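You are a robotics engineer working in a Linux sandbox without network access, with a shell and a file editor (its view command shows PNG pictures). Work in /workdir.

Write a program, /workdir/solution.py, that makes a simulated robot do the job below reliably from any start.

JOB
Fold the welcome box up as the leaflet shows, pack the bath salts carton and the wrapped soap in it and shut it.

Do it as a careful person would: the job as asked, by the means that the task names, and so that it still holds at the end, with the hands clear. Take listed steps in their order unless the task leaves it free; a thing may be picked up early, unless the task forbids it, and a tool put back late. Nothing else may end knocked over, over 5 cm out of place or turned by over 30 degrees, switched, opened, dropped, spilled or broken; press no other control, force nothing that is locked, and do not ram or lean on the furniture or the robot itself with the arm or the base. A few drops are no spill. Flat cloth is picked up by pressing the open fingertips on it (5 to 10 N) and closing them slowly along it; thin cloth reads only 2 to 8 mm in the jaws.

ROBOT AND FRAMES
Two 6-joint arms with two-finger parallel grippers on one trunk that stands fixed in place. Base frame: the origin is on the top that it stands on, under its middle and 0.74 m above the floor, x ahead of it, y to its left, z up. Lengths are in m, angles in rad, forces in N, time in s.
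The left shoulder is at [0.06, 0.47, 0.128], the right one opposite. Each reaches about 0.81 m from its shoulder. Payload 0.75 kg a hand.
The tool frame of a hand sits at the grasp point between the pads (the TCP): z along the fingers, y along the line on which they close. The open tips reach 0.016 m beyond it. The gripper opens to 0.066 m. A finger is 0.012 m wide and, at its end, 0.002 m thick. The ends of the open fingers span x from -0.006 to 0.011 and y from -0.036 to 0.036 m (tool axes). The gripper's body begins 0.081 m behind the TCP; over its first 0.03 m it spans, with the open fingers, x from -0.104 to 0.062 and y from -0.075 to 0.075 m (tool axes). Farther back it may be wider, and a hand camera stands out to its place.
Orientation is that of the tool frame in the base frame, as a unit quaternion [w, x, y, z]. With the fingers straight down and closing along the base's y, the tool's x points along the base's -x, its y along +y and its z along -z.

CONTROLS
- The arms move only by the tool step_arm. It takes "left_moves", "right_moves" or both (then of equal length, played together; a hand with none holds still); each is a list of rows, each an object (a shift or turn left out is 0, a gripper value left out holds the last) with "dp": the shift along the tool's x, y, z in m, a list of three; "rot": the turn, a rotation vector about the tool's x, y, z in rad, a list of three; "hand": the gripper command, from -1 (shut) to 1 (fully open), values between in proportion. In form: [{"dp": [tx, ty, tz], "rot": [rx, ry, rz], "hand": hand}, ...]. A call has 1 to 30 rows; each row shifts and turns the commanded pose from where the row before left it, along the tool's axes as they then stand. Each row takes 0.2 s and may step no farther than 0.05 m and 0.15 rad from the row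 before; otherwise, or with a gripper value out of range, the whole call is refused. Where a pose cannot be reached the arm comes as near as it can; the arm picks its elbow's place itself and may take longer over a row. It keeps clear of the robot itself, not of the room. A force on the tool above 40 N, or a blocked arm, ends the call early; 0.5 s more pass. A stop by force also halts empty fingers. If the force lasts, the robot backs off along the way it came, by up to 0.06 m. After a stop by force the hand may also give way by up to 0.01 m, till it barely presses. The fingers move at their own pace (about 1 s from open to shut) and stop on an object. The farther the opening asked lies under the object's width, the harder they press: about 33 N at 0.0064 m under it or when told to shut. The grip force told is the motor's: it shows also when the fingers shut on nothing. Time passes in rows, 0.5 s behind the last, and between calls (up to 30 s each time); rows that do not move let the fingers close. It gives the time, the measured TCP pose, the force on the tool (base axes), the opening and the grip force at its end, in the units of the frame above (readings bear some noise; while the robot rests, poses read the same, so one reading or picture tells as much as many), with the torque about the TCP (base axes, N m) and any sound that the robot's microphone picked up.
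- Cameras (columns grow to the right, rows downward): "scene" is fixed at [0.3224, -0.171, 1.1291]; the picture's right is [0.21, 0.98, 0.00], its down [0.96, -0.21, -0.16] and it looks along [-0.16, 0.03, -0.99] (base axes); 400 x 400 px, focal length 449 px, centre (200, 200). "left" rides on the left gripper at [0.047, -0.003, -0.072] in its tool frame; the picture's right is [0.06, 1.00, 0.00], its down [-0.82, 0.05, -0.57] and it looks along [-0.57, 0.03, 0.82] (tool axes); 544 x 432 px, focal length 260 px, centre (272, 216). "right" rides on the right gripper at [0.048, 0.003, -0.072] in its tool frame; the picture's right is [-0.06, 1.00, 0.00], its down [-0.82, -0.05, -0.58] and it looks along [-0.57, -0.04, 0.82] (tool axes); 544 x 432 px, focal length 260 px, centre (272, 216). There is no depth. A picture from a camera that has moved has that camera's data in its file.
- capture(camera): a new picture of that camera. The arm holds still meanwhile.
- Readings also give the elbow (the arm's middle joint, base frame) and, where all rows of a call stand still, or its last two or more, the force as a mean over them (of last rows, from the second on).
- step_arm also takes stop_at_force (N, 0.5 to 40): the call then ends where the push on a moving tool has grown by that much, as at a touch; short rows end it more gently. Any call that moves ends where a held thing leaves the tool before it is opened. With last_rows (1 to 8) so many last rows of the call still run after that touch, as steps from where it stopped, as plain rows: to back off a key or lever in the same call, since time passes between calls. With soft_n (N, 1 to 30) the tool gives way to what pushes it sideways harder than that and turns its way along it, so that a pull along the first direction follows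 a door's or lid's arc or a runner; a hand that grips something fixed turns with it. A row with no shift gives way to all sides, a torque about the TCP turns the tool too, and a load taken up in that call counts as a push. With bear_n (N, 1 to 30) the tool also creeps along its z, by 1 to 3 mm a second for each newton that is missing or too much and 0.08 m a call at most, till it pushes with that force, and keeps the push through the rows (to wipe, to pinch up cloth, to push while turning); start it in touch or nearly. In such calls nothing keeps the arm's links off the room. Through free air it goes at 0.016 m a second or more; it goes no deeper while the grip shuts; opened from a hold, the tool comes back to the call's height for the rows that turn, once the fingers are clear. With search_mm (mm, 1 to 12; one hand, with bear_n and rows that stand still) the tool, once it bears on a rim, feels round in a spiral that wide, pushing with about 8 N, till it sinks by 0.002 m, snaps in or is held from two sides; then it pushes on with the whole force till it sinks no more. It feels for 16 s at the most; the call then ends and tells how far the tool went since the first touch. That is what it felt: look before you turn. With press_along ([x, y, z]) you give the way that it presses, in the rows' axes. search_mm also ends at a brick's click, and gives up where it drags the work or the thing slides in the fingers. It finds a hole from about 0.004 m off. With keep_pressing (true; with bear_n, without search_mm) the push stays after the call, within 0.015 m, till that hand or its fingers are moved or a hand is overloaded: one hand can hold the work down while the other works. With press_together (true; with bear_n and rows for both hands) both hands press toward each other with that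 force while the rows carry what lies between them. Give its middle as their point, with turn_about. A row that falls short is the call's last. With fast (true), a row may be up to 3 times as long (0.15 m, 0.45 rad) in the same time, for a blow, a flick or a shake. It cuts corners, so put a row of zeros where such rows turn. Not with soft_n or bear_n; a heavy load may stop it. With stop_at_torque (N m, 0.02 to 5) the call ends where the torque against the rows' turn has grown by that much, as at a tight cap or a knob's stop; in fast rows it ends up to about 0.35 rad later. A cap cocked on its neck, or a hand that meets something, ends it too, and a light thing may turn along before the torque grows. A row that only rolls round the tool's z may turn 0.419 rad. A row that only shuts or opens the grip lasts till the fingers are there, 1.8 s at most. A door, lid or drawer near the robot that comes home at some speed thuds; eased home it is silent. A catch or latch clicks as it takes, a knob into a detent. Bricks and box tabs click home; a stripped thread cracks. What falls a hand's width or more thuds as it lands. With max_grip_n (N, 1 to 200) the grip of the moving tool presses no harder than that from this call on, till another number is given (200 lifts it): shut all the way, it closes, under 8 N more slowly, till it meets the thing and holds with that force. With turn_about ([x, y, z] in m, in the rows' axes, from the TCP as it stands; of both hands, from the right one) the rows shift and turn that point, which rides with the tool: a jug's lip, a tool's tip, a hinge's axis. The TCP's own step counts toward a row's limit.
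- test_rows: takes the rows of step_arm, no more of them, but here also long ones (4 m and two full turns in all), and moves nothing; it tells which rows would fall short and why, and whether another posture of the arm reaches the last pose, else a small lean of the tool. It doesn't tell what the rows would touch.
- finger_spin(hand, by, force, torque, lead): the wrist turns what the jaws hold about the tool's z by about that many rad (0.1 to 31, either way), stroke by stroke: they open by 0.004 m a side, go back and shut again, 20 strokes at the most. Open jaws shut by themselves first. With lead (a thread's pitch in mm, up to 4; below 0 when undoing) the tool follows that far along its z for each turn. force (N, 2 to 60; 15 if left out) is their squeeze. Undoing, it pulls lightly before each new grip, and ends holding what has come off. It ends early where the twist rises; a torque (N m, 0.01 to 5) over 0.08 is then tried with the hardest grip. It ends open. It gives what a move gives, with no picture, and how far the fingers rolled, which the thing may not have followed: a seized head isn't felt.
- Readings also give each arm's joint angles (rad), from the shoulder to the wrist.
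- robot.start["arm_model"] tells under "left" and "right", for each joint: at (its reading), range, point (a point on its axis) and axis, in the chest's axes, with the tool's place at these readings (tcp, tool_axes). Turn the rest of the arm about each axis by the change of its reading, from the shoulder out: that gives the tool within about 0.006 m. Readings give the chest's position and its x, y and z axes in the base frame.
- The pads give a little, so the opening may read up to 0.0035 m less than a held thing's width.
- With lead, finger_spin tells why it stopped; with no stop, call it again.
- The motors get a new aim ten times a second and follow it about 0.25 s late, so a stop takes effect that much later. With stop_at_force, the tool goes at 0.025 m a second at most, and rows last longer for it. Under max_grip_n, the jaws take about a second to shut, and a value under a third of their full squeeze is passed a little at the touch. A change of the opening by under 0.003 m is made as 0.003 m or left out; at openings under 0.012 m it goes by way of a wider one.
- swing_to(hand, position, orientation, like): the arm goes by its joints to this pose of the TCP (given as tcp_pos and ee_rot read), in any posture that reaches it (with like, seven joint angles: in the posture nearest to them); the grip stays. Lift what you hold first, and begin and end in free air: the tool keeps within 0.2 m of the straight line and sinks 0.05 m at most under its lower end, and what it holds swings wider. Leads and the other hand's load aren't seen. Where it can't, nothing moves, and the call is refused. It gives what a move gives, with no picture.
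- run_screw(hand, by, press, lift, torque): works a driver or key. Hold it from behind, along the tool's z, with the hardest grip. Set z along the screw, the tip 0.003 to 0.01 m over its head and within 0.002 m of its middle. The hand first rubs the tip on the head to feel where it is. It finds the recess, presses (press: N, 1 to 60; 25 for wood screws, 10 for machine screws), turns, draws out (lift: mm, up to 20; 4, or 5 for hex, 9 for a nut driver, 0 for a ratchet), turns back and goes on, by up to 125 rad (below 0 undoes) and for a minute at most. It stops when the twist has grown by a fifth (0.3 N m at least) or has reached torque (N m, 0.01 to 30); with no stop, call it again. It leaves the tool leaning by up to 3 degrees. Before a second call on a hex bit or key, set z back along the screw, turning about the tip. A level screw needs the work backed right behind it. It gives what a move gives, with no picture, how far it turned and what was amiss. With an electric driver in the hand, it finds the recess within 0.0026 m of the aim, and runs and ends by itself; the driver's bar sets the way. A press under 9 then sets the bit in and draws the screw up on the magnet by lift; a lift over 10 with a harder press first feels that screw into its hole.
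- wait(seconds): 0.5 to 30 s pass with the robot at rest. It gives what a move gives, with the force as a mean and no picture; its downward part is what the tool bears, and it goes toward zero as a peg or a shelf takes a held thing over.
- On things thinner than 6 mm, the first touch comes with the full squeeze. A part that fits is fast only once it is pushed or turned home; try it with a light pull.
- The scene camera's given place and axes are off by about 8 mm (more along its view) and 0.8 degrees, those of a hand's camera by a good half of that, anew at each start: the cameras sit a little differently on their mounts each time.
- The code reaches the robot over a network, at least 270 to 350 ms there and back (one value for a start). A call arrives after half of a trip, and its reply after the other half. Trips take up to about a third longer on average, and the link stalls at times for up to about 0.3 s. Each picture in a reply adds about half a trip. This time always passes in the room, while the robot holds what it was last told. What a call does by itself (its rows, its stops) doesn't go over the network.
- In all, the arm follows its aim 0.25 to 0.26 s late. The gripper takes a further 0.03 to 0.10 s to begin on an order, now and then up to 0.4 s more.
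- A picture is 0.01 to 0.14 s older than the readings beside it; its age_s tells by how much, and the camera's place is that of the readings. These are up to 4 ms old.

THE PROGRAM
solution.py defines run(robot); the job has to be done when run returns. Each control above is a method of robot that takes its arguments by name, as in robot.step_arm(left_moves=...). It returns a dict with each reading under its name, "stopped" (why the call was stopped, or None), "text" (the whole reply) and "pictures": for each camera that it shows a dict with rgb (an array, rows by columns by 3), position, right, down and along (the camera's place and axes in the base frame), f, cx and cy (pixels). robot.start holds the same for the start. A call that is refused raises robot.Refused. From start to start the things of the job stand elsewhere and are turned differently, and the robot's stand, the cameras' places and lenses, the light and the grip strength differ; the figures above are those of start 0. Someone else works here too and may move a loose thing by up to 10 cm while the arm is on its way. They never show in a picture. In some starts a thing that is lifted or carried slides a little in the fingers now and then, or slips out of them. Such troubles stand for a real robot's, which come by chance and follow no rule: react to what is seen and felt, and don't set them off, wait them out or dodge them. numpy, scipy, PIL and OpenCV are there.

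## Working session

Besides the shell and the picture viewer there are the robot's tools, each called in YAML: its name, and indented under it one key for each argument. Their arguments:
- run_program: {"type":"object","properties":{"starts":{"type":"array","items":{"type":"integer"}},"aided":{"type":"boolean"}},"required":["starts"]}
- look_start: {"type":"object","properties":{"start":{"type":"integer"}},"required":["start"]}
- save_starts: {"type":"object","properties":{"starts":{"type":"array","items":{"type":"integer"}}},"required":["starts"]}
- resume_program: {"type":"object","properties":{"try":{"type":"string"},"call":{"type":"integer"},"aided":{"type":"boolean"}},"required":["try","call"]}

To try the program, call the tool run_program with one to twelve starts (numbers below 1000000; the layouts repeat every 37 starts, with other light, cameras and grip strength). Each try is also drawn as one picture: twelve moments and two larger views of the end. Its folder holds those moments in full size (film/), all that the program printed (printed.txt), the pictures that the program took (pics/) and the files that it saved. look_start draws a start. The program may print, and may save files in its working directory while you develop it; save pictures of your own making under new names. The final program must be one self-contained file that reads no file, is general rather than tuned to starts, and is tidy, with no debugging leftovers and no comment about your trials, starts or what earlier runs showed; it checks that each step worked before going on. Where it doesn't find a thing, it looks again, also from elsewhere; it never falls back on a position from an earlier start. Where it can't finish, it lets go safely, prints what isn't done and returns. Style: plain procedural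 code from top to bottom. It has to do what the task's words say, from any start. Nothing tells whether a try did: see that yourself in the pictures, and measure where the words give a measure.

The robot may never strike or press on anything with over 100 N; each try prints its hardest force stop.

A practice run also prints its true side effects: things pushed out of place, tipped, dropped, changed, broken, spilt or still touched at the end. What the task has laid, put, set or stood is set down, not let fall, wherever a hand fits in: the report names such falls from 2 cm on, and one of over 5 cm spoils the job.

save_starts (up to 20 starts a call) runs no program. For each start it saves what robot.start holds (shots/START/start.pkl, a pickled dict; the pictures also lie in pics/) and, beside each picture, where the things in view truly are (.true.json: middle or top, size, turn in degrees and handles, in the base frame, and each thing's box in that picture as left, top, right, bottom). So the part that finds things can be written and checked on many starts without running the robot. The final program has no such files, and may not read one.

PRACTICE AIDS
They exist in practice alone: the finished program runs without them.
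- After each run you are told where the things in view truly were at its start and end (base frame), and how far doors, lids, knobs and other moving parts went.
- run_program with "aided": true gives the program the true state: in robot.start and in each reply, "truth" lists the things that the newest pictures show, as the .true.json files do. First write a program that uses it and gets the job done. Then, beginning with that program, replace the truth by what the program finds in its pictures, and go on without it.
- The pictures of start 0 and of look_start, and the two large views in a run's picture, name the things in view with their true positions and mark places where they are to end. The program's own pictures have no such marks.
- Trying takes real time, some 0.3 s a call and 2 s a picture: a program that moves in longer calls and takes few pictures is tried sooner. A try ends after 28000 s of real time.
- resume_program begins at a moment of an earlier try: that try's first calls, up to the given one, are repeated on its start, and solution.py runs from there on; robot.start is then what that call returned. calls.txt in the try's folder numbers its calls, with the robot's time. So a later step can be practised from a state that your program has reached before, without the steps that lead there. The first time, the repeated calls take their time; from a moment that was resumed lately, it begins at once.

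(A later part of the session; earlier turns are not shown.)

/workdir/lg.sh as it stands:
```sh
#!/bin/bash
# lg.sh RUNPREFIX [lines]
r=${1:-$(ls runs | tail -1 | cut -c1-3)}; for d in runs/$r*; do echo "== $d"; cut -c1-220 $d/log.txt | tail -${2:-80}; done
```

run_program:
  starts: [298,303,308,301,307]
  aided: true

```text
start 298: the program ran to its end; ended at 253 s after 182 calls; force stops 0; side effects: none; picture: runs/091_start298/film.png
truly, at the start (base frame, m): welcome box middle [0.056, -0.204, 0.001], turned -58.0 degrees; bath salts carton middle [0.2, 0.104, 0.009], turned 129.0 degrees; welcome box inside top [0.059, -0.202, 0.002], turned -58.0 degrees; wrapped soap middle [0.361, 0.076, 0.009], turned 6.0 degrees; welcome box tuck flap middle [0.266, -0.073, 0.001], turned to -0.0 degrees (shut 90.0, open 0.0); welcome box left lid wing middle [0.147, -0.031, 0.001], turned to 0.0 degrees (shut 90.0, open 0.0); welcome box lid middle [0.198, -0.115, 0.001], turned to -0.0 degrees (shut 90.0, open 0.0); welcome box right inner wall middle [0.149, -0.353, 0.001], turned to 0.0 degrees (shut 90.0, open 0.0); welcome box right wall top middle [0.133, -0.327, 0.001], turned to 0.0 degrees (shut 90.0, open 0.0); welcome box right back ear middle [0.184, -0.252, 0.001], turned to 0.0 degrees (shut 90.0, open 0.0); welcome box right outer wall middle [0.117, -0.301, 0.001], turned to -0.0 degrees (shut 90.0, open 0.0); welcome box right lid wing middle [0.252, -0.198, 0.001], turned to 0.0 degrees (shut 90.0, open 0.0); welcome box back wall middle [0.128, -0.159, 0.001], turned to -0.0 degrees (shut 90.0, open 0.0); leaflet middle [0.495, -0.205, 0.133], turned -102.0 degrees; welcome box left back ear middle [0.069, -0.069, 0.001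], turned to 0.0 degrees (shut 90.0, open 0.0); welcome box right front ear middle [0.043, -0.34, 0.001], turned to -0.0 degrees (shut 90.0, open 0.0)
truly, at the end (base frame, m): welcome box middle [0.056, -0.204, 0.001], turned -58.0 degrees; bath salts carton middle [0.2, 0.102, 0.009], turned 129.0 degrees; welcome box inside top [0.059, -0.202, 0.002], turned -58.0 degrees; wrapped soap middle [0.228, 0.152, 0.009], turned -49.0 degrees; welcome box right back ear middle [0.184, -0.252, 0.001], turned to 0.0 degrees (shut 90.0, open 0.0); welcome box right inner wall middle [0.149, -0.353, 0.001], turned to 0.0 degrees (shut 90.0, open 0.0); welcome box right wall top middle [0.133, -0.327, 0.001], turned to 0.0 degrees (shut 90.0, open 0.0); welcome box right outer wall middle [0.117, -0.301, 0.001], turned to -0.0 degrees (shut 90.0, open 0.0); welcome box right lid wing middle [0.252, -0.198, 0.001], turned to 0.0 degrees (shut 90.0, open 0.0); welcome box right front ear middle [0.043, -0.34, 0.001], turned to -0.0 degrees (shut 90.0, open 0.0); welcome box back wall middle [0.128, -0.159, 0.001], turned to -0.0 degrees (shut 90.0, open 0.0); welcome box lid middle [0.198, -0.115, 0.001], turned to -0.0 degrees (shut 90.0, open 0.0); welcome box front wall middle [-0.015, -0.249, 0.001], turned to 0.0 degrees (shut 90.0, open 0.0); welcome box tuck flap middle [0.266, -0.073, 0.001], turned to -0.0 degrees (shut 90.0, open 0.0); leaflet middle [0.495, -0.205, 0.133], turned -102.0 degrees; welcome box left back ear middle [0.069, -0.069, 0.001], turned to 0.0 degrees (shut 90.0, open 0.0)
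truly, parts that move: welcome box tuck flap turns from 90 (shut) to 0 (open) degrees: -0 at the start, -0 to -0 on the way, -0 at the end; welcome box left lid wing turns from 90 (shut) to 0 (open) degrees: 0 at the start, 0 to 0 on the way, 0 at the end; welcome box lid turns from 90 (shut) to 0 (open) degrees: -0 at the start, -0 to -0 on the way, -0 at the end; welcome box right inner wall turns from 90 (shut) to 0 (open) degrees: 0 at the start, 0 to 0 on the way, 0 at the end; welcome box right wall top turns from 90 (shut) to 0 (open) degrees: 0 at the start, 0 to 0 on the way, 0 at the end; welcome box right back ear turns from 90 (shut) to 0 (open) degrees: 0 at the start, 0 to 0 on the way, 0 at the end; welcome box right outer wall turns from 90 (shut) to 0 (open) degrees: -0 at the start, -0 to -0 on the way, -0 at the end; welcome box right lid wing turns from 90 (shut) to 0 (open) degrees: 0 at the start, 0 to 0 on the way, 0 at the end
items apart: the left hand missed the wrapped soap
items apart: the left hand came down on something at the bath salts carton
items apart: the left hand missed the wrapped soap

start 303: the program ran to its end; ended at 332 s after 228 calls; force stops 0; side effects: none; picture: runs/091_start303/film.png
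truly, at the start (base frame, m): welcome box middle [0.226, 0.061, 0.001], turned 110.0 degrees; bath salts carton middle [0.197, -0.249, 0.009], turned -145.0 degrees; welcome box inside top [0.222, 0.06, 0.002], turned 110.0 degrees; wrapped soap middle [0.044, -0.158, 0.009], turned -22.0 degrees; welcome box front wall middle [0.305, 0.09, 0.001], turned to 0.0 degrees (shut 90.0, open 0.0); welcome box left front ear middle [0.341, -0.012, 0.001], turned to -0.0 degrees (shut 90.0, open 0.0); welcome box left outer wall middle [0.265, -0.047, 0.001], turned to -0.0 degrees (shut 90.0, open 0.0); welcome box right front ear middle [0.267, 0.191, 0.001], turned to -0.0 degrees (shut 90.0, open 0.0); welcome box left wall top middle [0.276, -0.076, 0.001], turned to 0.0 degrees (shut 90.0, open 0.0); welcome box left inner wall middle [0.286, -0.104, 0.001], turned to 0.0 degrees (shut 90.0, open 0.0); welcome box right outer wall middle [0.187, 0.168, 0.001], turned to -0.0 degrees (shut 90.0, open 0.0); welcome box back wall middle [0.146, 0.032, 0.001], turned to -0.0 degrees (shut 90.0, open 0.0); welcome box right wall top middle [0.176, 0.197, 0.001], turned to 0.0 degrees (shut 90.0, open 0.0); welcome box left back ear middle [0.185, -0.069, 0.001], turned to 0.0 degrees (shut 90.0, open 0.0); welcome box right inner wall middle [0.166, 0.226, 0.001], turned to 0.0 degrees (shut 90.0, open 0.0); welcome box right back ear middle [0.111, 0.134, 0.001], turned to 0.0 degrees (shut 90.0, open 0.0)
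truly, at the end (base frame, m): welcome box middle [0.226, 0.061, 0.001], turned 110.0 degrees; bath salts carton middle [0.197, -0.249, 0.009], turned -145.0 degrees; welcome box inside top [0.222, 0.06, 0.002], turned 110.0 degrees; wrapped soap middle [0.253, -0.339, 0.009], turned -143.0 degrees; welcome box right front ear middle [0.267, 0.191, 0.001], turned to -0.0 degrees (shut 90.0, open 0.0); welcome box left front ear middle [0.341, -0.012, 0.001], turned to -0.0 degrees (shut 90.0, open 0.0); welcome box right wall top middle [0.176, 0.197, 0.001], turned to 0.0 degrees (shut 90.0, open 0.0); welcome box left wall top middle [0.276, -0.076, 0.001], turned to 0.0 degrees (shut 90.0, open 0.0); welcome box right inner wall middle [0.166, 0.226, 0.001], turned to 0.0 degrees (shut 90.0, open 0.0); welcome box left inner wall middle [0.286, -0.104, 0.001], turned to 0.0 degrees (shut 90.0, open 0.0); welcome box right outer wall middle [0.187, 0.168, 0.001], turned to -0.0 degrees (shut 90.0, open 0.0); welcome box left outer wall middle [0.265, -0.047, 0.001], turned to -0.0 degrees (shut 90.0, open 0.0); welcome box front wall middle [0.305, 0.09, 0.001], turned to 0.0 degrees (shut 90.0, open 0.0); welcome box left back ear middle [0.185, -0.069, 0.001], turned to 0.0 degrees (shut 90.0, open 0.0); welcome box right back ear middle [0.111, 0.134, 0.001], turned to 0.0 degrees (shut 90.0, open 0.0); welcome box back wall middle [0.146, 0.032, 0.001], turned to -0.0 degrees (shut 90.0, open 0.0)
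truly, parts that move: welcome box front wall turns from 90 (shut) to 0 (open) degrees: 0 at the start, 0 to 0 on the way, 0 at the end; welcome box left front ear turns from 90 (shut) to 0 (open) degrees: -0 at the start, -0 to -0 on the way, -0 at the end; welcome box left outer wall turns from 90 (shut) to 0 (open) degrees: -0 at the start, -0 to -0 on the way, -0 at the end; welcome box right front ear turns from 90 (shut) to 0 (open) degrees: -0 at the start, -0 to -0 on the way, -0 at the end; welcome box left wall top turns from 90 (shut) to 0 (open) degrees: 0 at the start, 0 to 0 on the way, 0 at the end; welcome box left inner wall turns from 90 (shut) to 0 (open) degrees: 0 at the start, 0 to 0 on the way, 0 at the end; welcome box right outer wall turns from 90 (shut) to 0 (open) degrees: -0 at the start, -0 to -0 on the way, -0 at the end; welcome box back wall turns from 90 (shut) to 0 (open) degrees: -0 at the start, -0 to -0 on the way, -0 at the end

start 308: the program ran to its end; ended at 383 s after 264 calls; force stops 0; side effects: none; picture: runs/091_start308/film.png
truly, at the start (base frame, m): welcome box middle [0.215, 0.034, 0.001], turned 98.0 degrees; bath salts carton middle [0.115, -0.314, 0.009], turned -32.0 degrees; welcome box inside top [0.212, 0.034, 0.002], turned 98.0 degrees; wrapped soap middle [0.015, -0.176, 0.009], turned -127.0 degrees; welcome box left inner wall middle [0.24, -0.14, 0.001], turned to 0.0 degrees (shut 90.0, open 0.0); welcome box left wall top middle [0.236, -0.11, 0.001], turned to 0.0 degrees (shut 90.0, open 0.0); welcome box right inner wall middle [0.191, 0.208, 0.001], turned to 0.0 degrees (shut 90.0, open 0.0); welcome box right front ear middle [0.283, 0.153, 0.001], turned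 to -0.0 degrees (shut 90.0, open 0.0); welcome box left front ear middle [0.313, -0.061, 0.001], turned to -0.0 degrees (shut 90.0, open 0.0); welcome box right wall top middle [0.195, 0.178, 0.001], turned to 0.0 degrees (shut 90.0, open 0.0); welcome box left outer wall middle [0.231, -0.079, 0.001], turned to -0.0 degrees (shut 90.0, open 0.0); welcome box right outer wall middle [0.2, 0.148, 0.001], turned to -0.0 degrees (shut 90.0, open 0.0); welcome box left back ear middle [0.148, -0.084, 0.001], turned to 0.0 degrees (shut 90.0, open 0.0)
truly, at the end (base frame, m): welcome box middle [0.215, 0.034, 0.001], turned 98.0 degrees; bath salts carton middle [0.115, -0.316, 0.009], turned -32.0 degrees; welcome box inside top [0.212, 0.034, 0.002], turned 98.0 degrees; wrapped soap middle [-0.009, -0.252, 0.009], turned 46.0 degrees; welcome box right front ear middle [0.283, 0.153, 0.001], turned to -0.0 degrees (shut 90.0, open 0.0); welcome box left front ear middle [0.313, -0.061, 0.001], turned to -0.0 degrees (shut 90.0, open 0.0); welcome box right wall top middle [0.195, 0.178, 0.001], turned to 0.0 degrees (shut 90.0, open 0.0); welcome box right inner wall middle [0.191, 0.208, 0.001], turned to 0.0 degrees (shut 90.0, open 0.0); welcome box left wall top middle [0.236, -0.11, 0.001], turned to 0.0 degrees (shut 90.0, open 0.0); welcome box right outer wall middle [0.2, 0.148, 0.001], turned to -0.0 degrees (shut 90.0, open 0.0); welcome box left inner wall middle [0.24, -0.14, 0.001], turned to 0.0 degrees (shut 90.0, open 0.0); welcome box left outer wall middle [0.231, -0.079, 0.001], turned to -0.0 degrees (shut 90.0, open 0.0); welcome box front wall middle [0.299, 0.046, 0.001], turned to 0.0 degrees (shut 90.0, open 0.0); welcome box right back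 ear middle [0.118, 0.13, 0.001], turned to 0.0 degrees (shut 90.0, open 0.0); welcome box left back ear middle [0.148, -0.084, 0.001], turned to 0.0 degrees (shut 90.0, open 0.0); welcome box back wall middle [0.132, 0.023, 0.001], turned to -0.0 degrees (shut 90.0, open 0.0)
truly, parts that move: welcome box left inner wall turns from 90 (shut) to 0 (open) degrees: 0 at the start, 0 to 0 on the way, 0 at the end; welcome box left wall top turns from 90 (shut) to 0 (open) degrees: 0 at the start, 0 to 0 on the way, 0 at the end; welcome box right inner wall turns from 90 (shut) to 0 (open) degrees: 0 at the start, 0 to 0 on the way, 0 at the end; welcome box right front ear turns from 90 (shut) to 0 (open) degrees: -0 at the start, -0 to -0 on the way, -0 at the end; welcome box left front ear turns from 90 (shut) to 0 (open) degrees: -0 at the start, -0 to -0 on the way, -0 at the end; welcome box right wall top turns from 90 (shut) to 0 (open) degrees: 0 at the start, 0 to 0 on the way, 0 at the end; welcome box left outer wall turns from 90 (shut) to 0 (open) degrees: -0 at the start, -0 to -0 on the way, -0 at the end; welcome box right outer wall turns from 90 (shut) to 0 (open) degrees: -0 at the start, -0 to -0 on the way, -0 at the end

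start 301: the program ran to its end; ended at 419 s after 277 calls; force stops 0; side effects: none; picture: runs/091_start301/film.png
truly, at the start (base frame, m): welcome box middle [0.076, -0.2, 0.001], turned -105.0 degrees; bath salts carton middle [0.246, 0.149, 0.009], turned -151.0 degrees; welcome box inside top [0.08, -0.201, 0.002], turned -105.0 degrees; wrapped soap middle [0.343, 0.001, 0.009], turned -108.0 degrees; welcome box right lid wing middle [0.214, -0.34, 0.001], turned to 0.0 degrees (shut 90.0, open 0.0); welcome box tuck flap middle [0.315, -0.265, 0.001], turned to -0.0 degrees (shut 90.0, open 0.0); guest shampoo miniature middle [0.44, 0.25, 0.028], turned 171.0 degrees; welcome box lid middle [0.238, -0.244, 0.001], turned to -0.0 degrees (shut 90.0, open 0.0); welcome box right back ear middle [0.128, -0.326, 0.001], turned to 0.0 degrees (shut 90.0, open 0.0); leaflet middle [0.529, -0.168, 0.133], turned -90.0 degrees; welcome box back wall middle [0.158, -0.222, 0.001], turned to -0.0 degrees (shut 90.0, open 0.0); welcome box left lid wing middle [0.265, -0.149, 0.001], turned to 0.0 degrees (shut 90.0, open 0.0); welcome box right wall top middle [0.038, -0.34, 0.001], turned to 0.0 degrees (shut 90.0, open 0.0); welcome box right inner wall middle [0.03, -0.37, 0.001], turned to 0.0 degrees (shut 90.0, open 0.0); welcome box right outer wall middle [0.046, -0.311, 0.001], turned to -0.0 degrees (shut 90.0, open 0.0)
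truly, at the end (base frame, m): welcome box middle [0.076, -0.2, 0.001], turned -105.0 degrees; bath salts carton middle [0.247, 0.15, 0.009], turned -152.0 degrees; welcome box inside top [0.08, -0.201, 0.002], turned -105.0 degrees; wrapped soap middle [0.153, 0.212, 0.009], turned -23.0 degrees; welcome box left inner wall middle [0.122, -0.031, 0.001], turned to 0.0 degrees (shut 90.0, open 0.0); welcome box left wall top middle [0.114, -0.06, 0.001], turned to 0.0 degrees (shut 90.0, open 0.0); welcome box right front ear middle [-0.032, -0.283, 0.001], turned to -0.0 degrees (shut 90.0, open 0.0); welcome box left outer wall middle [0.106, -0.09, 0.001], turned to -0.0 degrees (shut 90.0, open 0.0); welcome box right wall top middle [0.038, -0.34, 0.001], turned to 0.0 degrees (shut 90.0, open 0.0); welcome box right inner wall middle [0.03, -0.37, 0.001], turned to 0.0 degrees (shut 90.0, open 0.0); welcome box right outer wall middle [0.046, -0.311, 0.001], turned to -0.0 degrees (shut 90.0, open 0.0); welcome box left back ear middle [0.184, -0.118, 0.001], turned to 0.0 degrees (shut 90.0, open 0.0); welcome box left front ear middle [0.024, -0.074, 0.001], turned to -0.0 degrees (shut 90.0, open 0.0); welcome box front wall middle [-0.005, -0.178, 0.001], turned to 0.0 degrees (shut 90.0, open 0.0); welcome box right back ear middle [0.128, -0.326, 0.001], turned to 0.0 degrees (shut 90.0, open 0.0); welcome box left lid wing middle [0.265, -0.149, 0.001], turned to 0.0 degrees (shut 90.0, open 0.0)
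truly, parts that move: welcome box right lid wing turns from 90 (shut) to 0 (open) degrees: 0 at the start, 0 to 0 on the way, 0 at the end; welcome box tuck flap turns from 90 (shut) to 0 (open) degrees: -0 at the start, -0 to -0 on the way, -0 at the end; welcome box lid turns from 90 (shut) to 0 (open) degrees: -0 at the start, -0 to -0 on the way, -0 at the end; welcome box right back ear turns from 90 (shut) to 0 (open) degrees: 0 at the start, 0 to 0 on the way, 0 at the end; welcome box back wall turns from 90 (shut) to 0 (open) degrees: -0 at the start, -0 to -0 on the way, -0 at the end; welcome box left lid wing turns from 90 (shut) to 0 (open) degrees: 0 at the start, 0 to 0 on the way, 0 at the end; welcome box right wall top turns from 90 (shut) to 0 (open) degrees: 0 at the start, 0 to 0 on the way, 0 at the end; welcome box right inner wall turns from 90 (shut) to 0 (open) degrees: 0 at the start, 0 to 0 on the way, 0 at the end

start 307: the program ran to its end; ended at 375 s after 266 calls; force stops 0; side effects: none; picture: runs/091_start307/film.png
truly, at the start (base frame, m): welcome box middle [0.079, -0.207, 0.001], turned -118.0 degrees; bath salts carton middle [0.186, 0.243, 0.009], turned -24.0 degrees; welcome box inside top [0.082, -0.209, 0.002], turned -118.0 degrees; wrapped soap middle [0.348, 0.073, 0.009], turned 5.0 degrees; welcome box left inner wall middle [0.162, -0.052, 0.001], turned to 0.0 degrees (shut 90.0, open 0.0); welcome box left wall top middle [0.148, -0.079, 0.001], turned to 0.0 degrees (shut 90.0, open 0.0); welcome box left back ear middle [0.203, -0.151, 0.001], turned to 0.0 degrees (shut 90.0, open 0.0); welcome box left outer wall middle [0.133, -0.106, 0.001], turned to -0.0 degrees (shut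 90.0, open 0.0); welcome box left lid wing middle [0.275, -0.2, 0.001], turned to 0.0 degrees (shut 90.0, open 0.0); welcome box left front ear middle [0.057, -0.072, 0.001], turned to -0.0 degrees (shut 90.0, open 0.0); welcome box tuck flap middle [0.298, -0.324, 0.001], turned to -0.0 degrees (shut 90.0, open 0.0); leaflet middle [0.522, -0.223, 0.133], turned -86.0 degrees; welcome box lid middle [0.227, -0.286, 0.001], turned to -0.0 degrees (shut 90.0, open 0.0); welcome box back wall middle [0.153, -0.247, 0.001], turned to -0.0 degrees (shut 90.0, open 0.0); guest shampoo miniature middle [0.44, 0.25, 0.028], turned 171.0 degrees; welcome box right lid wing middle [0.182, -0.374, 0.001], turned to 0.0 degrees (shut 90.0, open 0.0)
truly, at the end (base frame, m): welcome box middle [0.079, -0.207, 0.001], turned -118.0 degrees; bath salts carton middle [0.186, 0.244, 0.009], turned -24.0 degrees; welcome box inside top [0.082, -0.209, 0.002], turned -118.0 degrees; wrapped soap middle [0.295, 0.193, 0.009], turned 0.0 degrees; welcome box right front ear middle [-0.045, -0.263, 0.001], turned to -0.0 degrees (shut 90.0, open 0.0); welcome box left inner wall middle [0.162, -0.052, 0.001], turned to 0.0 degrees (shut 90.0, open 0.0); welcome box left wall top middle [0.148, -0.079, 0.001], turned to 0.0 degrees (shut 90.0, open 0.0); welcome box left outer wall middle [0.133, -0.106, 0.001], turned to -0.0 degrees (shut 90.0, open 0.0); welcome box left front ear middle [0.057, -0.072, 0.001], turned to -0.0 degrees (shut 90.0, open 0.0); welcome box right wall top middle [0.01, -0.335, 0.001], turned to 0.0 degrees (shut 90.0, open 0.0); welcome box right inner wall middle [-0.004, -0.362, 0.001], turned to 0.0 degrees (shut 90.0, open 0.0); welcome box right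 outer wall middle [0.025, -0.308, 0.001], turned to -0.0 degrees (shut 90.0, open 0.0); welcome box left back ear middle [0.203, -0.151, 0.001], turned to 0.0 degrees (shut 90.0, open 0.0); welcome box front wall middle [0.005, -0.167, 0.001], turned to 0.0 degrees (shut 90.0, open 0.0); welcome box right back ear middle [0.101, -0.341, 0.001], turned to 0.0 degrees (shut 90.0, open 0.0); welcome box back wall middle [0.153, -0.247, 0.001], turned to -0.0 degrees (shut 90.0, open 0.0)
truly, parts that move: welcome box left inner wall turns from 90 (shut) to 0 (open) degrees: 0 at the start, 0 to 0 on the way, 0 at the end; welcome box left wall top turns from 90 (shut) to 0 (open) degrees: 0 at the start, 0 to 0 on the way, 0 at the end; welcome box left back ear turns from 90 (shut) to 0 (open) degrees: 0 at the start, 0 to 0 on the way, 0 at the end; welcome box left outer wall turns from 90 (shut) to 0 (open) degrees: -0 at the start, -0 to -0 on the way, -0 at the end; welcome box left lid wing turns from 90 (shut) to 0 (open) degrees: 0 at the start, 0 to 0 on the way, 0 at the end; welcome box left front ear turns from 90 (shut) to 0 (open) degrees: -0 at the start, -0 to -0 on the way, -0 at the end; welcome box tuck flap turns from 90 (shut) to 0 (open) degrees: -0 at the start, -0 to -0 on the way, -0 at the end; welcome box lid turns from 90 (shut) to 0 (open) degrees: -0 at the start, -0 to -0 on the way, -0 at the end
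```

```bash
cd /workdir && ./lg.sh 091 | head -150; echo; tail -50 v/dry.txt
```

```text
== runs/091_start298
62 ready [ 0.058 -0.204 -1.   ] edge -0.080 {'b': array([ 0.198,  0.108, -0.881]), 'w': array([0.358, 0.081, 0.117])}
62 STACK [-20.  33.   1.]
90   before b(200,103,9,129) w(219,144,19,-51)
90 #0 wrapped soap found wrapped soap t=131 cpu=16 p27
97   look 0.50 (58,-203,-57) err(-1,0,-0)
97 #1 items apart wrapped soap t=137 cpu=19 p33
115   PRINT items apart: the left hand missed the wrapped soap do_job part_items set_aside put 
121   look 0.50 (58,-203,-57) err(-0,0,-0)
121 #2 wrapped soap found wrapped soap t=168 cpu=23 p38
129   look 0.50 (58,-203,-57) err(-1,0,-0)
129 #3 items apart bath salts carton t=177 cpu=25 p44
144   PRINT items apart: the left hand came down on something at the bath salts carton do_job part_items set_aside put 
150   look 0.51 (58,-203,-57) err(-0,0,-0)
150 #4 bath salts carton found bath salts carton t=209 cpu=34 p49
158   look 0.50 (58,-203,-57) err(-0,0,-0)
158 #5 items apart wrapped soap t=218 cpu=36 p55
176   PRINT items apart: the left hand missed the wrapped soap do_job part_items set_aside put 
182   look 0.50 (58,-203,-57) err(-0,0,-0)
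182 #6 front wall up t=251 cpu=42 p60
182   after b(200,102,9,129) w(228,152,9,-49)
182 STACK [21.  4. 43.]
182 Traceback (most recent call last):
  File "solution.py", line 2168, in run
    raise_arms(robot);get_ready();main(Counter())
                                  ~~~~^^^^^^^^^^^
  File "solution.py", line 2183, in main
    try: put(SOAP,[(0,goal)])
         ~~~^^^^^^^^^^^^^^^^^
  File "solution.py", line 1844, in put
    (hand, grasp, route), size = reach_for(name, goals), ITEMS[name]
                                 ~~~~~~~~~^^^^^^^^^^^^^
  File "solution.py", line 1817, in reach_for
    start, options = world["items"][name], carries(name, routes_to(name, goals))
                     ~~~~~~~~~~~~~~^^^^^^
KeyError: 'wrapped soap'

== runs/091_start301
57 ready [ 0.076 -0.2   -1.837] edge -0.078 {'b': array([0.246, 0.15 , 0.499]), 'w': array([0.342, 0.002, 1.234])}
57 STACK [ 11. -16. -76.]
84   before b(246,149,9,-151) w(263,141,26,-48)
84 #0 wrapped soap found wrapped soap t=124 cpu=16 p27
94   look 0.52 (76,-200,-105) err(0,0,-0)
94 #1 items apart wrapped soap t=136 cpu=18 p33
133   look 0.52 (75,-200,-105) err(0,-0,-0)
133 #2 front wall up t=208 cpu=36 p40
133   after b(246,149,9,-151) w(323,246,9,-126)
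133 STACK [-15.  11.  39.]
162   before b(246,149,9,-151) w(227,153,26,-112)
162 #3 wrapped soap found wrapped soap t=249 cpu=38 p45
172   look 0.52 (76,-200,-105) err(0,0,-0)
172 #4 items apart wrapped soap t=260 cpu=40 p51
204   look 0.52 (76,-200,-105) err(0,0,-0)
204 #5 front wall up t=312 cpu=49 p56
204   after b(246,149,9,-151) w(188,246,9,-114)
204 STACK [-17.  38. -59.]
234   before b(246,149,9,-151) w(211,177,21,-29)
234 #6 wrapped soap found wrapped soap t=356 cpu=51 p61
244   look 0.52 (75,-200,-105) err(0,-0,-0)
244 #7 items apart wrapped soap t=367 cpu=53 p67
277   look 0.52 (75,-200,-105) err(0,-0,-0)
277 #8 front wall up t=417 cpu=60 p72
277   after b(247,150,9,-152) w(153,212,9,-23)
== runs/091_start303
64 ready [0.222 0.058 1.918] edge 0.375 {'b': array([ 0.192, -0.253,  0.617]), 'w': array([ 0.041, -0.159, -0.382])}
64 STACK [-28.   5. -30.]
83 setup the right hand missed the wrapped soap
88   before b(197,-249,9,-145) w(-22,-159,9,-17)
88 #0 wrapped soap found wrapped soap t=134 cpu=17 p27
96   look 0.54 (221,58,110) err(0,0,0)
96 #1 front wall up t=141 cpu=19 p33
96   after b(197,-249,9,-145) w(-22,-159,9,-17)
96 STACK [ 7. 12. 75.]
127   before b(197,-249,9,-145) w(194,-237,26,-70)
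127 #2 wrapped soap found wrapped soap t=187 cpu=21 p38
135   look 0.54 (221,58,110) err(0,0,0)
135 #3 items apart wrapped soap t=195 cpu=22 p44
164   look 0.54 (221,58,110) err(0,0,0)
164 #4 front wall up t=239 cpu=28 p49
164   after b(197,-249,9,-145) w(68,-245,9,-66)
164 STACK [-7. -9.  3.]
191   before b(197,-249,9,-145) w(196,-261,26,-142)
191 #5 wrapped soap found wrapped soap t=278 cpu=30 p54
199   look 0.54 (221,58,110) err(0,0,0)
199 #6 items apart wrapped soap t=286 cpu=32 p60
228   look 0.54 (221,58,110) err(0,0,0)
228 #7 front wall up t=330 cpu=37 p65
228   after b(197,-249,9,-145) w(253,-339,9,-143)
== runs/091_start307
57 ready [ 0.081 -0.206 -2.052] edge -0.079 {'b': array([ 0.182,  0.245, -0.382]), 'w': array([0.348, 0.079, 0.147])}
57 STACK [ 20. -22. -31.]
77   ! ['stopped in row 7 (left hand): the held thing left the tool; the commanded pose is now the ']
77 setup stopped in row 7 (left hand): the held thing left the tool; the commanded pose is now the measured one
84   before b(186,243,9,-24) w(331,95,9,-1)
84 #0 wrapped soap found wrapped soap t=120 cpu=17 p27
96   look 0.51 (81,-205,-118) err(-0,0,-0)
96 #1 front wall up t=133 cpu=19 p33
96   after b(186,243,9,-24) w(331,95,9,-1)
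96 STACK [ 27.  -1. -83.]
126   before b(186,243,9,-24) w(210,231,26,74)
126 #2 wrapped soap found wrapped soap t=176 cpu=21 p38
138   look 0.51 (81,-206,-118) err(0,0,-0)
138 #3 items apart wrapped soap t=188 cpu=23 p44
172   look 0.51 (81,-206,-118) err(0,0,-0)
172 #4 wrapped soap found wrapped soap t=241 cpu=32 p49
188   look 0.51 (81,-206,-118) err(-0,0,-0)
188 #5 front wall up t=262 cpu=34 p55
188   after b(186,243,9,-24) w(309,240,9,72)
188 STACK [39. 21. 27.]
218   before b(186,243,9,-24) w(230,248,26,2)
218 #6 wrapped soap found wrapped soap t=305 cpu=36 p60
230   look 0.52 (81,-206,-118) err(-0,0,-0)
230 #7 items apart wrapped soap t=318 cpu=38 p66
266   look 0.51 (82,-206,-118) err(-0,0,-0)
266 #8 front wall up t=374 cpu=47 p71
266   after b(186,244,9,-24) w(295,193,9,0)
== runs/091_start308
61 ready [0.216 0.036 1.71 ] edge 0.380 {'b': array([ 0.117, -0.311, -0.499]), 'w': array([ 0.018, -0.174,  1.116])}
61 STACK [ 32.  28. -44.]
89   before b(115,-314,9,-32) w(158,-300,23,-73)
89 #0 wrapped soap found wrapped soap t=136 cpu=16 p27
97   look 0.53 (216,35,98) err(-0,0,-0)
97 #1 items apart wrapped soap t=143 cpu=18 p33
125   look 0.53 (216,36,98) err(-0,0,-0)
125 #2 front wall up t=188 cpu=28 p38
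125   after b(115,-315,9,-32) w(245,-305,9,-82)
125 STACK [-30.  36.  47.]
153   before b(115,-315,9,-32) w(110,-266,22,-161)
153 #3 wrapped soap found wrapped soap t=228 cpu=28 p43
161   look 0.52 (216,35,98) err(-0,0,-0)
161 #4 items apart wrapped soap t=235 cpu=31 p49
196   look 0.53 (216,35,98) err(-0,0,-0)
196 #5 front wall up t=289 cpu=38 p56
196   after b(115,-316,9,-32) w(34,-212,9,107)
196 STACK [-21.  -2. -15.]
223   before b(115,-316,9,-32) w(98,-304,26,138)
223 #6 wrapped soap found wrapped soap t=324 cpu=39 p61
231   look 0.52 (216,36,98) err(-0,0,-0)
231 #7 items apart wrapped soap t=331 cpu=41 p67
264   look 0.53 (216,35,98) err(-0,0,-0)
264 #8 front wall up t=381 cpu=46 p74
264   after b(115,-316,9,-32) w(-9,-252,9,46)

0 RF(37,-3,121) RF FB C(26,0,90) SF fe be fe be S S P P | 711s cpu 10
1 RF[b 1,19] RF[w 32,22] RF(-2,-21,-110) RF FB(7,-15,-118) FB C(19,0,-90) SF fe be fe be S S P P | 822s cpu 23
2 RF[b 32,22] RF[w 24,32] RF(-8,-19,-58) RF FB(7,-16,-118) FB C(19,0,-90) SF fe be fe be S S P P | 908s cpu 22
4 RF[w 0,-19] RF(38,23,103) RF FB C(26,0,90) SF fe be fe be S S P P | 746s cpu 14
3 RF[b 27,30] RF[w 2,21] RF(-2,-22,-115) RF FB(7,-15,-118) FB C(19,0,-90) SF fe be fe be S S P P | 831s cpu 25
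6 RF[w 35,36] RF(-4,-19,-76) RF FB(7,-16,-118) FB C(19,0,-90) SF fe be fe be S S P P | 841s cpu 20
5 RF[b 34,24] RF[w 28,33] RF(-1,-23,-105) RF FB(7,-15,-118) FB C(19,0,-90) SF fe be fe be S S P P | 908s cpu 24
7 RF[b 14,-25] RF[w -2,-19] RF(34,14,110) RF FB C(26,0,90) SF fe be fe be S S P P | 767s cpu 28
8 RF[b 4,26] RF[w 32,22] RF(-7,-20,-61) RF FB(7,-16,-118) FB C(19,0,-90) SF fe be fe be S S P P | 919s cpu 26
9 RF[b 26,-32] RF[w -1,-19] RF(38,2,90) RF FB C(26,0,90) SF fe be fe be S S P P | 767s cpu 26
10 RF[b 5,22] RF[w 33,23] RF(-3,-21,-127) RF FB(7,-16,-118) FB C(19,0,-90) SF fe be fe be S S P P | 824s cpu 28
12 RF[w 2,-21] RF(32,3,98) RF FB(34,5,98) C(26,0,90) SF fe be fe be S S P P | 759s cpu 49
11 RF[b 25,30] RF[w 38,34] RF(-1,-22,-118) RF FB(7,-15,-118) FB C(19,0,-90) SF fe be fe be S S P P | 848s cpu 60
13 RF[b 22,-32] RF[w -1,-24] RF(33,2,56) RF FB C(26,0,90) SF fe be fe be S S P P | 770s cpu 39
14 RF[b 32,27] RF[w 29,39] RF(-6,-18,-65) RF FB(7,-16,-118) FB C(19,0,-90) SF fe be fe be S S P P | 877s cpu 56
15 RF(32,-6,79) RF FB(34,-6,78) C(26,0,90) SF fe be fe be S S P P | 715s cpu 31
16 RF[b -0,-19] RF(31,10,111) RF FB(33,10,110) C(26,0,90) SF fe be fe be S S P P | 738s cpu 23
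17 RF[b 13,-26] RF[w -1,-18] RF(32,-0,77) RF FB(34,0,70) C(26,0,90) SF fe be fe be S S P P | 774s cpu 42
18 RF[b 1,20] RF[w 33,23] RF(-2,-21,-96) RF FB(7,-15,-118) FB C(19,0,-90) SF fe be fe be S S P P | 902s cpu 48
19 RF[b 24,-32] RF[w 12,-22] RF(37,17,119) RF FB C(26,0,90) SF fe be fe be S S P P | 768s cpu 34
20 RF[w 32,24] RF(-1,-21,-125) RF FB(7,-15,-118) FB C(19,0,-90) SF fe be fe be S S P P | 797s cpu 28
21 RF[b 21,31] RF[w 33,24] RF(-1,-22,-119) RF FB(7,-15,-118) FB C(19,0,-90) SF fe be fe be S S P P | 835s cpu 39
22 RF[b 33,22] RF(-2,-21,-124) RF FB(7,-15,-118) FB C(19,0,-90) SF fe be fe be S S P P | 787s cpu 21
23 RF[w -3,-19] RF(37,2,119) RF FB C(26,0,90) SF fe be fe be S S P P | 739s cpu 20
24 RF[b 32,22] RF[w 25,31] RF(-2,-20,-89) RF FB(7,-15,-118) FB C(19,0,-90) SF fe be fe be S S P P | 890s cpu 31
25 RF[b 1,25] RF[w 24,32] RF(-6,-20,-59) RF FB(7,-16,-118) FB C(19,0,-90) SF fe be fe be S S P P | 851s cpu 23
26 RF[b 22,33] RF[w 32,24] RF(-3,-21,-85) RF FB(7,-16,-118) FB C(19,0,-90) SF fe be fe be S S P P | 883s cpu 26
27 RF[b 34,23] RF[w 30,34] RF(-8,-19,-58) RF FB(7,-16,-118) FB C(19,0,-90) SF fe be fe be S S P P | 915s cpu 22
28 RF[b 2,23] RF[w 32,23] RF(-2,-22,-95) RF FB(6,-15,-118) FB C(18,0,-90) SF fe be fe be S S P P | 910s cpu 29
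29 RF[b 1,20] RF[w 30,26] RF(-1,-24,-108) RF FB(7,-16,-118) FB C(18,0,-90) SF fe be fe be S S P P | 922s cpu 27
30 RF[b 6,26] RF[w 31,23] RF(-5,-21,-124) RF FB(6,-14,-118) FB C(18,-0,-90) SF fe be fe be S S P P | 880s cpu 24
31 RF[b 34,23] RF[w 24,31] RF(-2,-21,-89) RF FB(7,-15,-118) FB C(19,0,-90) SF fe be fe be S S P P | 917s cpu 28
32 RF[b 4,21] RF[w 32,24] RF(-1,-20,-111) RF FB(7,-15,-118) FB C(19,0,-90) SF fe be fe be S S P P | 843s cpu 25
33 RF[b 1,18] RF[w 34,24] RF(-2,-21,-113) RF FB(7,-15,-118) FB C(19,0,-90) SF fe be fe be S S P P | 835s cpu 24
34 RF(29,3,76) RF FB(31,5,74) C(26,0,90) SF fe be fe be S S P P | 695s cpu 13
35 RF[w 22,31] RF(-1,-20,-87) RF FB(7,-16,-118) FB C(19,0,-90) SF fe be fe be S S P(19,-10,-90) P(19,0,-90) P P | 886s cpu 25
36 RF[b 35,30] RF[w 22,32] RF(-4,-19,-73) RF FB(7,-16,-118) FB C(19,0,-90) SF fe be fe be S S P P | 880s cpu 24
```

```bash
cd /workdir && wc -l src/* && cat fin.sh mk.sh lg.sh dr.sh
```

```text
  136 src/kin.py
   19 src/main.py
   81 src/model.py
  387 src/motion.py
   93 src/setup.py
  948 src/steps.py
  109 src/track.py
  338 src/vision.py
 2111 total
#!/bin/bash
cat src/kin.py src/model.py src/motion.py src/vision.py src/track.py src/setup.py src/steps.py src/main.py > solution.py
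#!/bin/bash
cat src/kin.py src/model.py src/motion.py src/vision.py src/track.py src/setup.py src/steps.py exp/dev4.py "$@" > solution.py
#!/bin/bash
# lg.sh RUNPREFIX [lines]
r=${1:-$(ls runs | tail -1 | cut -c1-3)}; for d in runs/$r*; do echo "== $d"; cut -c1-220 $d/log.txt | tail -${2:-80}; done
#!/bin/bash
export OMP_NUM_THREADS=1 OPENBLAS_NUM_THREADS=1; st=$1; shift; echo $@ | xargs -n 1 -P 2 python3 dry.py $st 2>&1 | cut -c1-230
```

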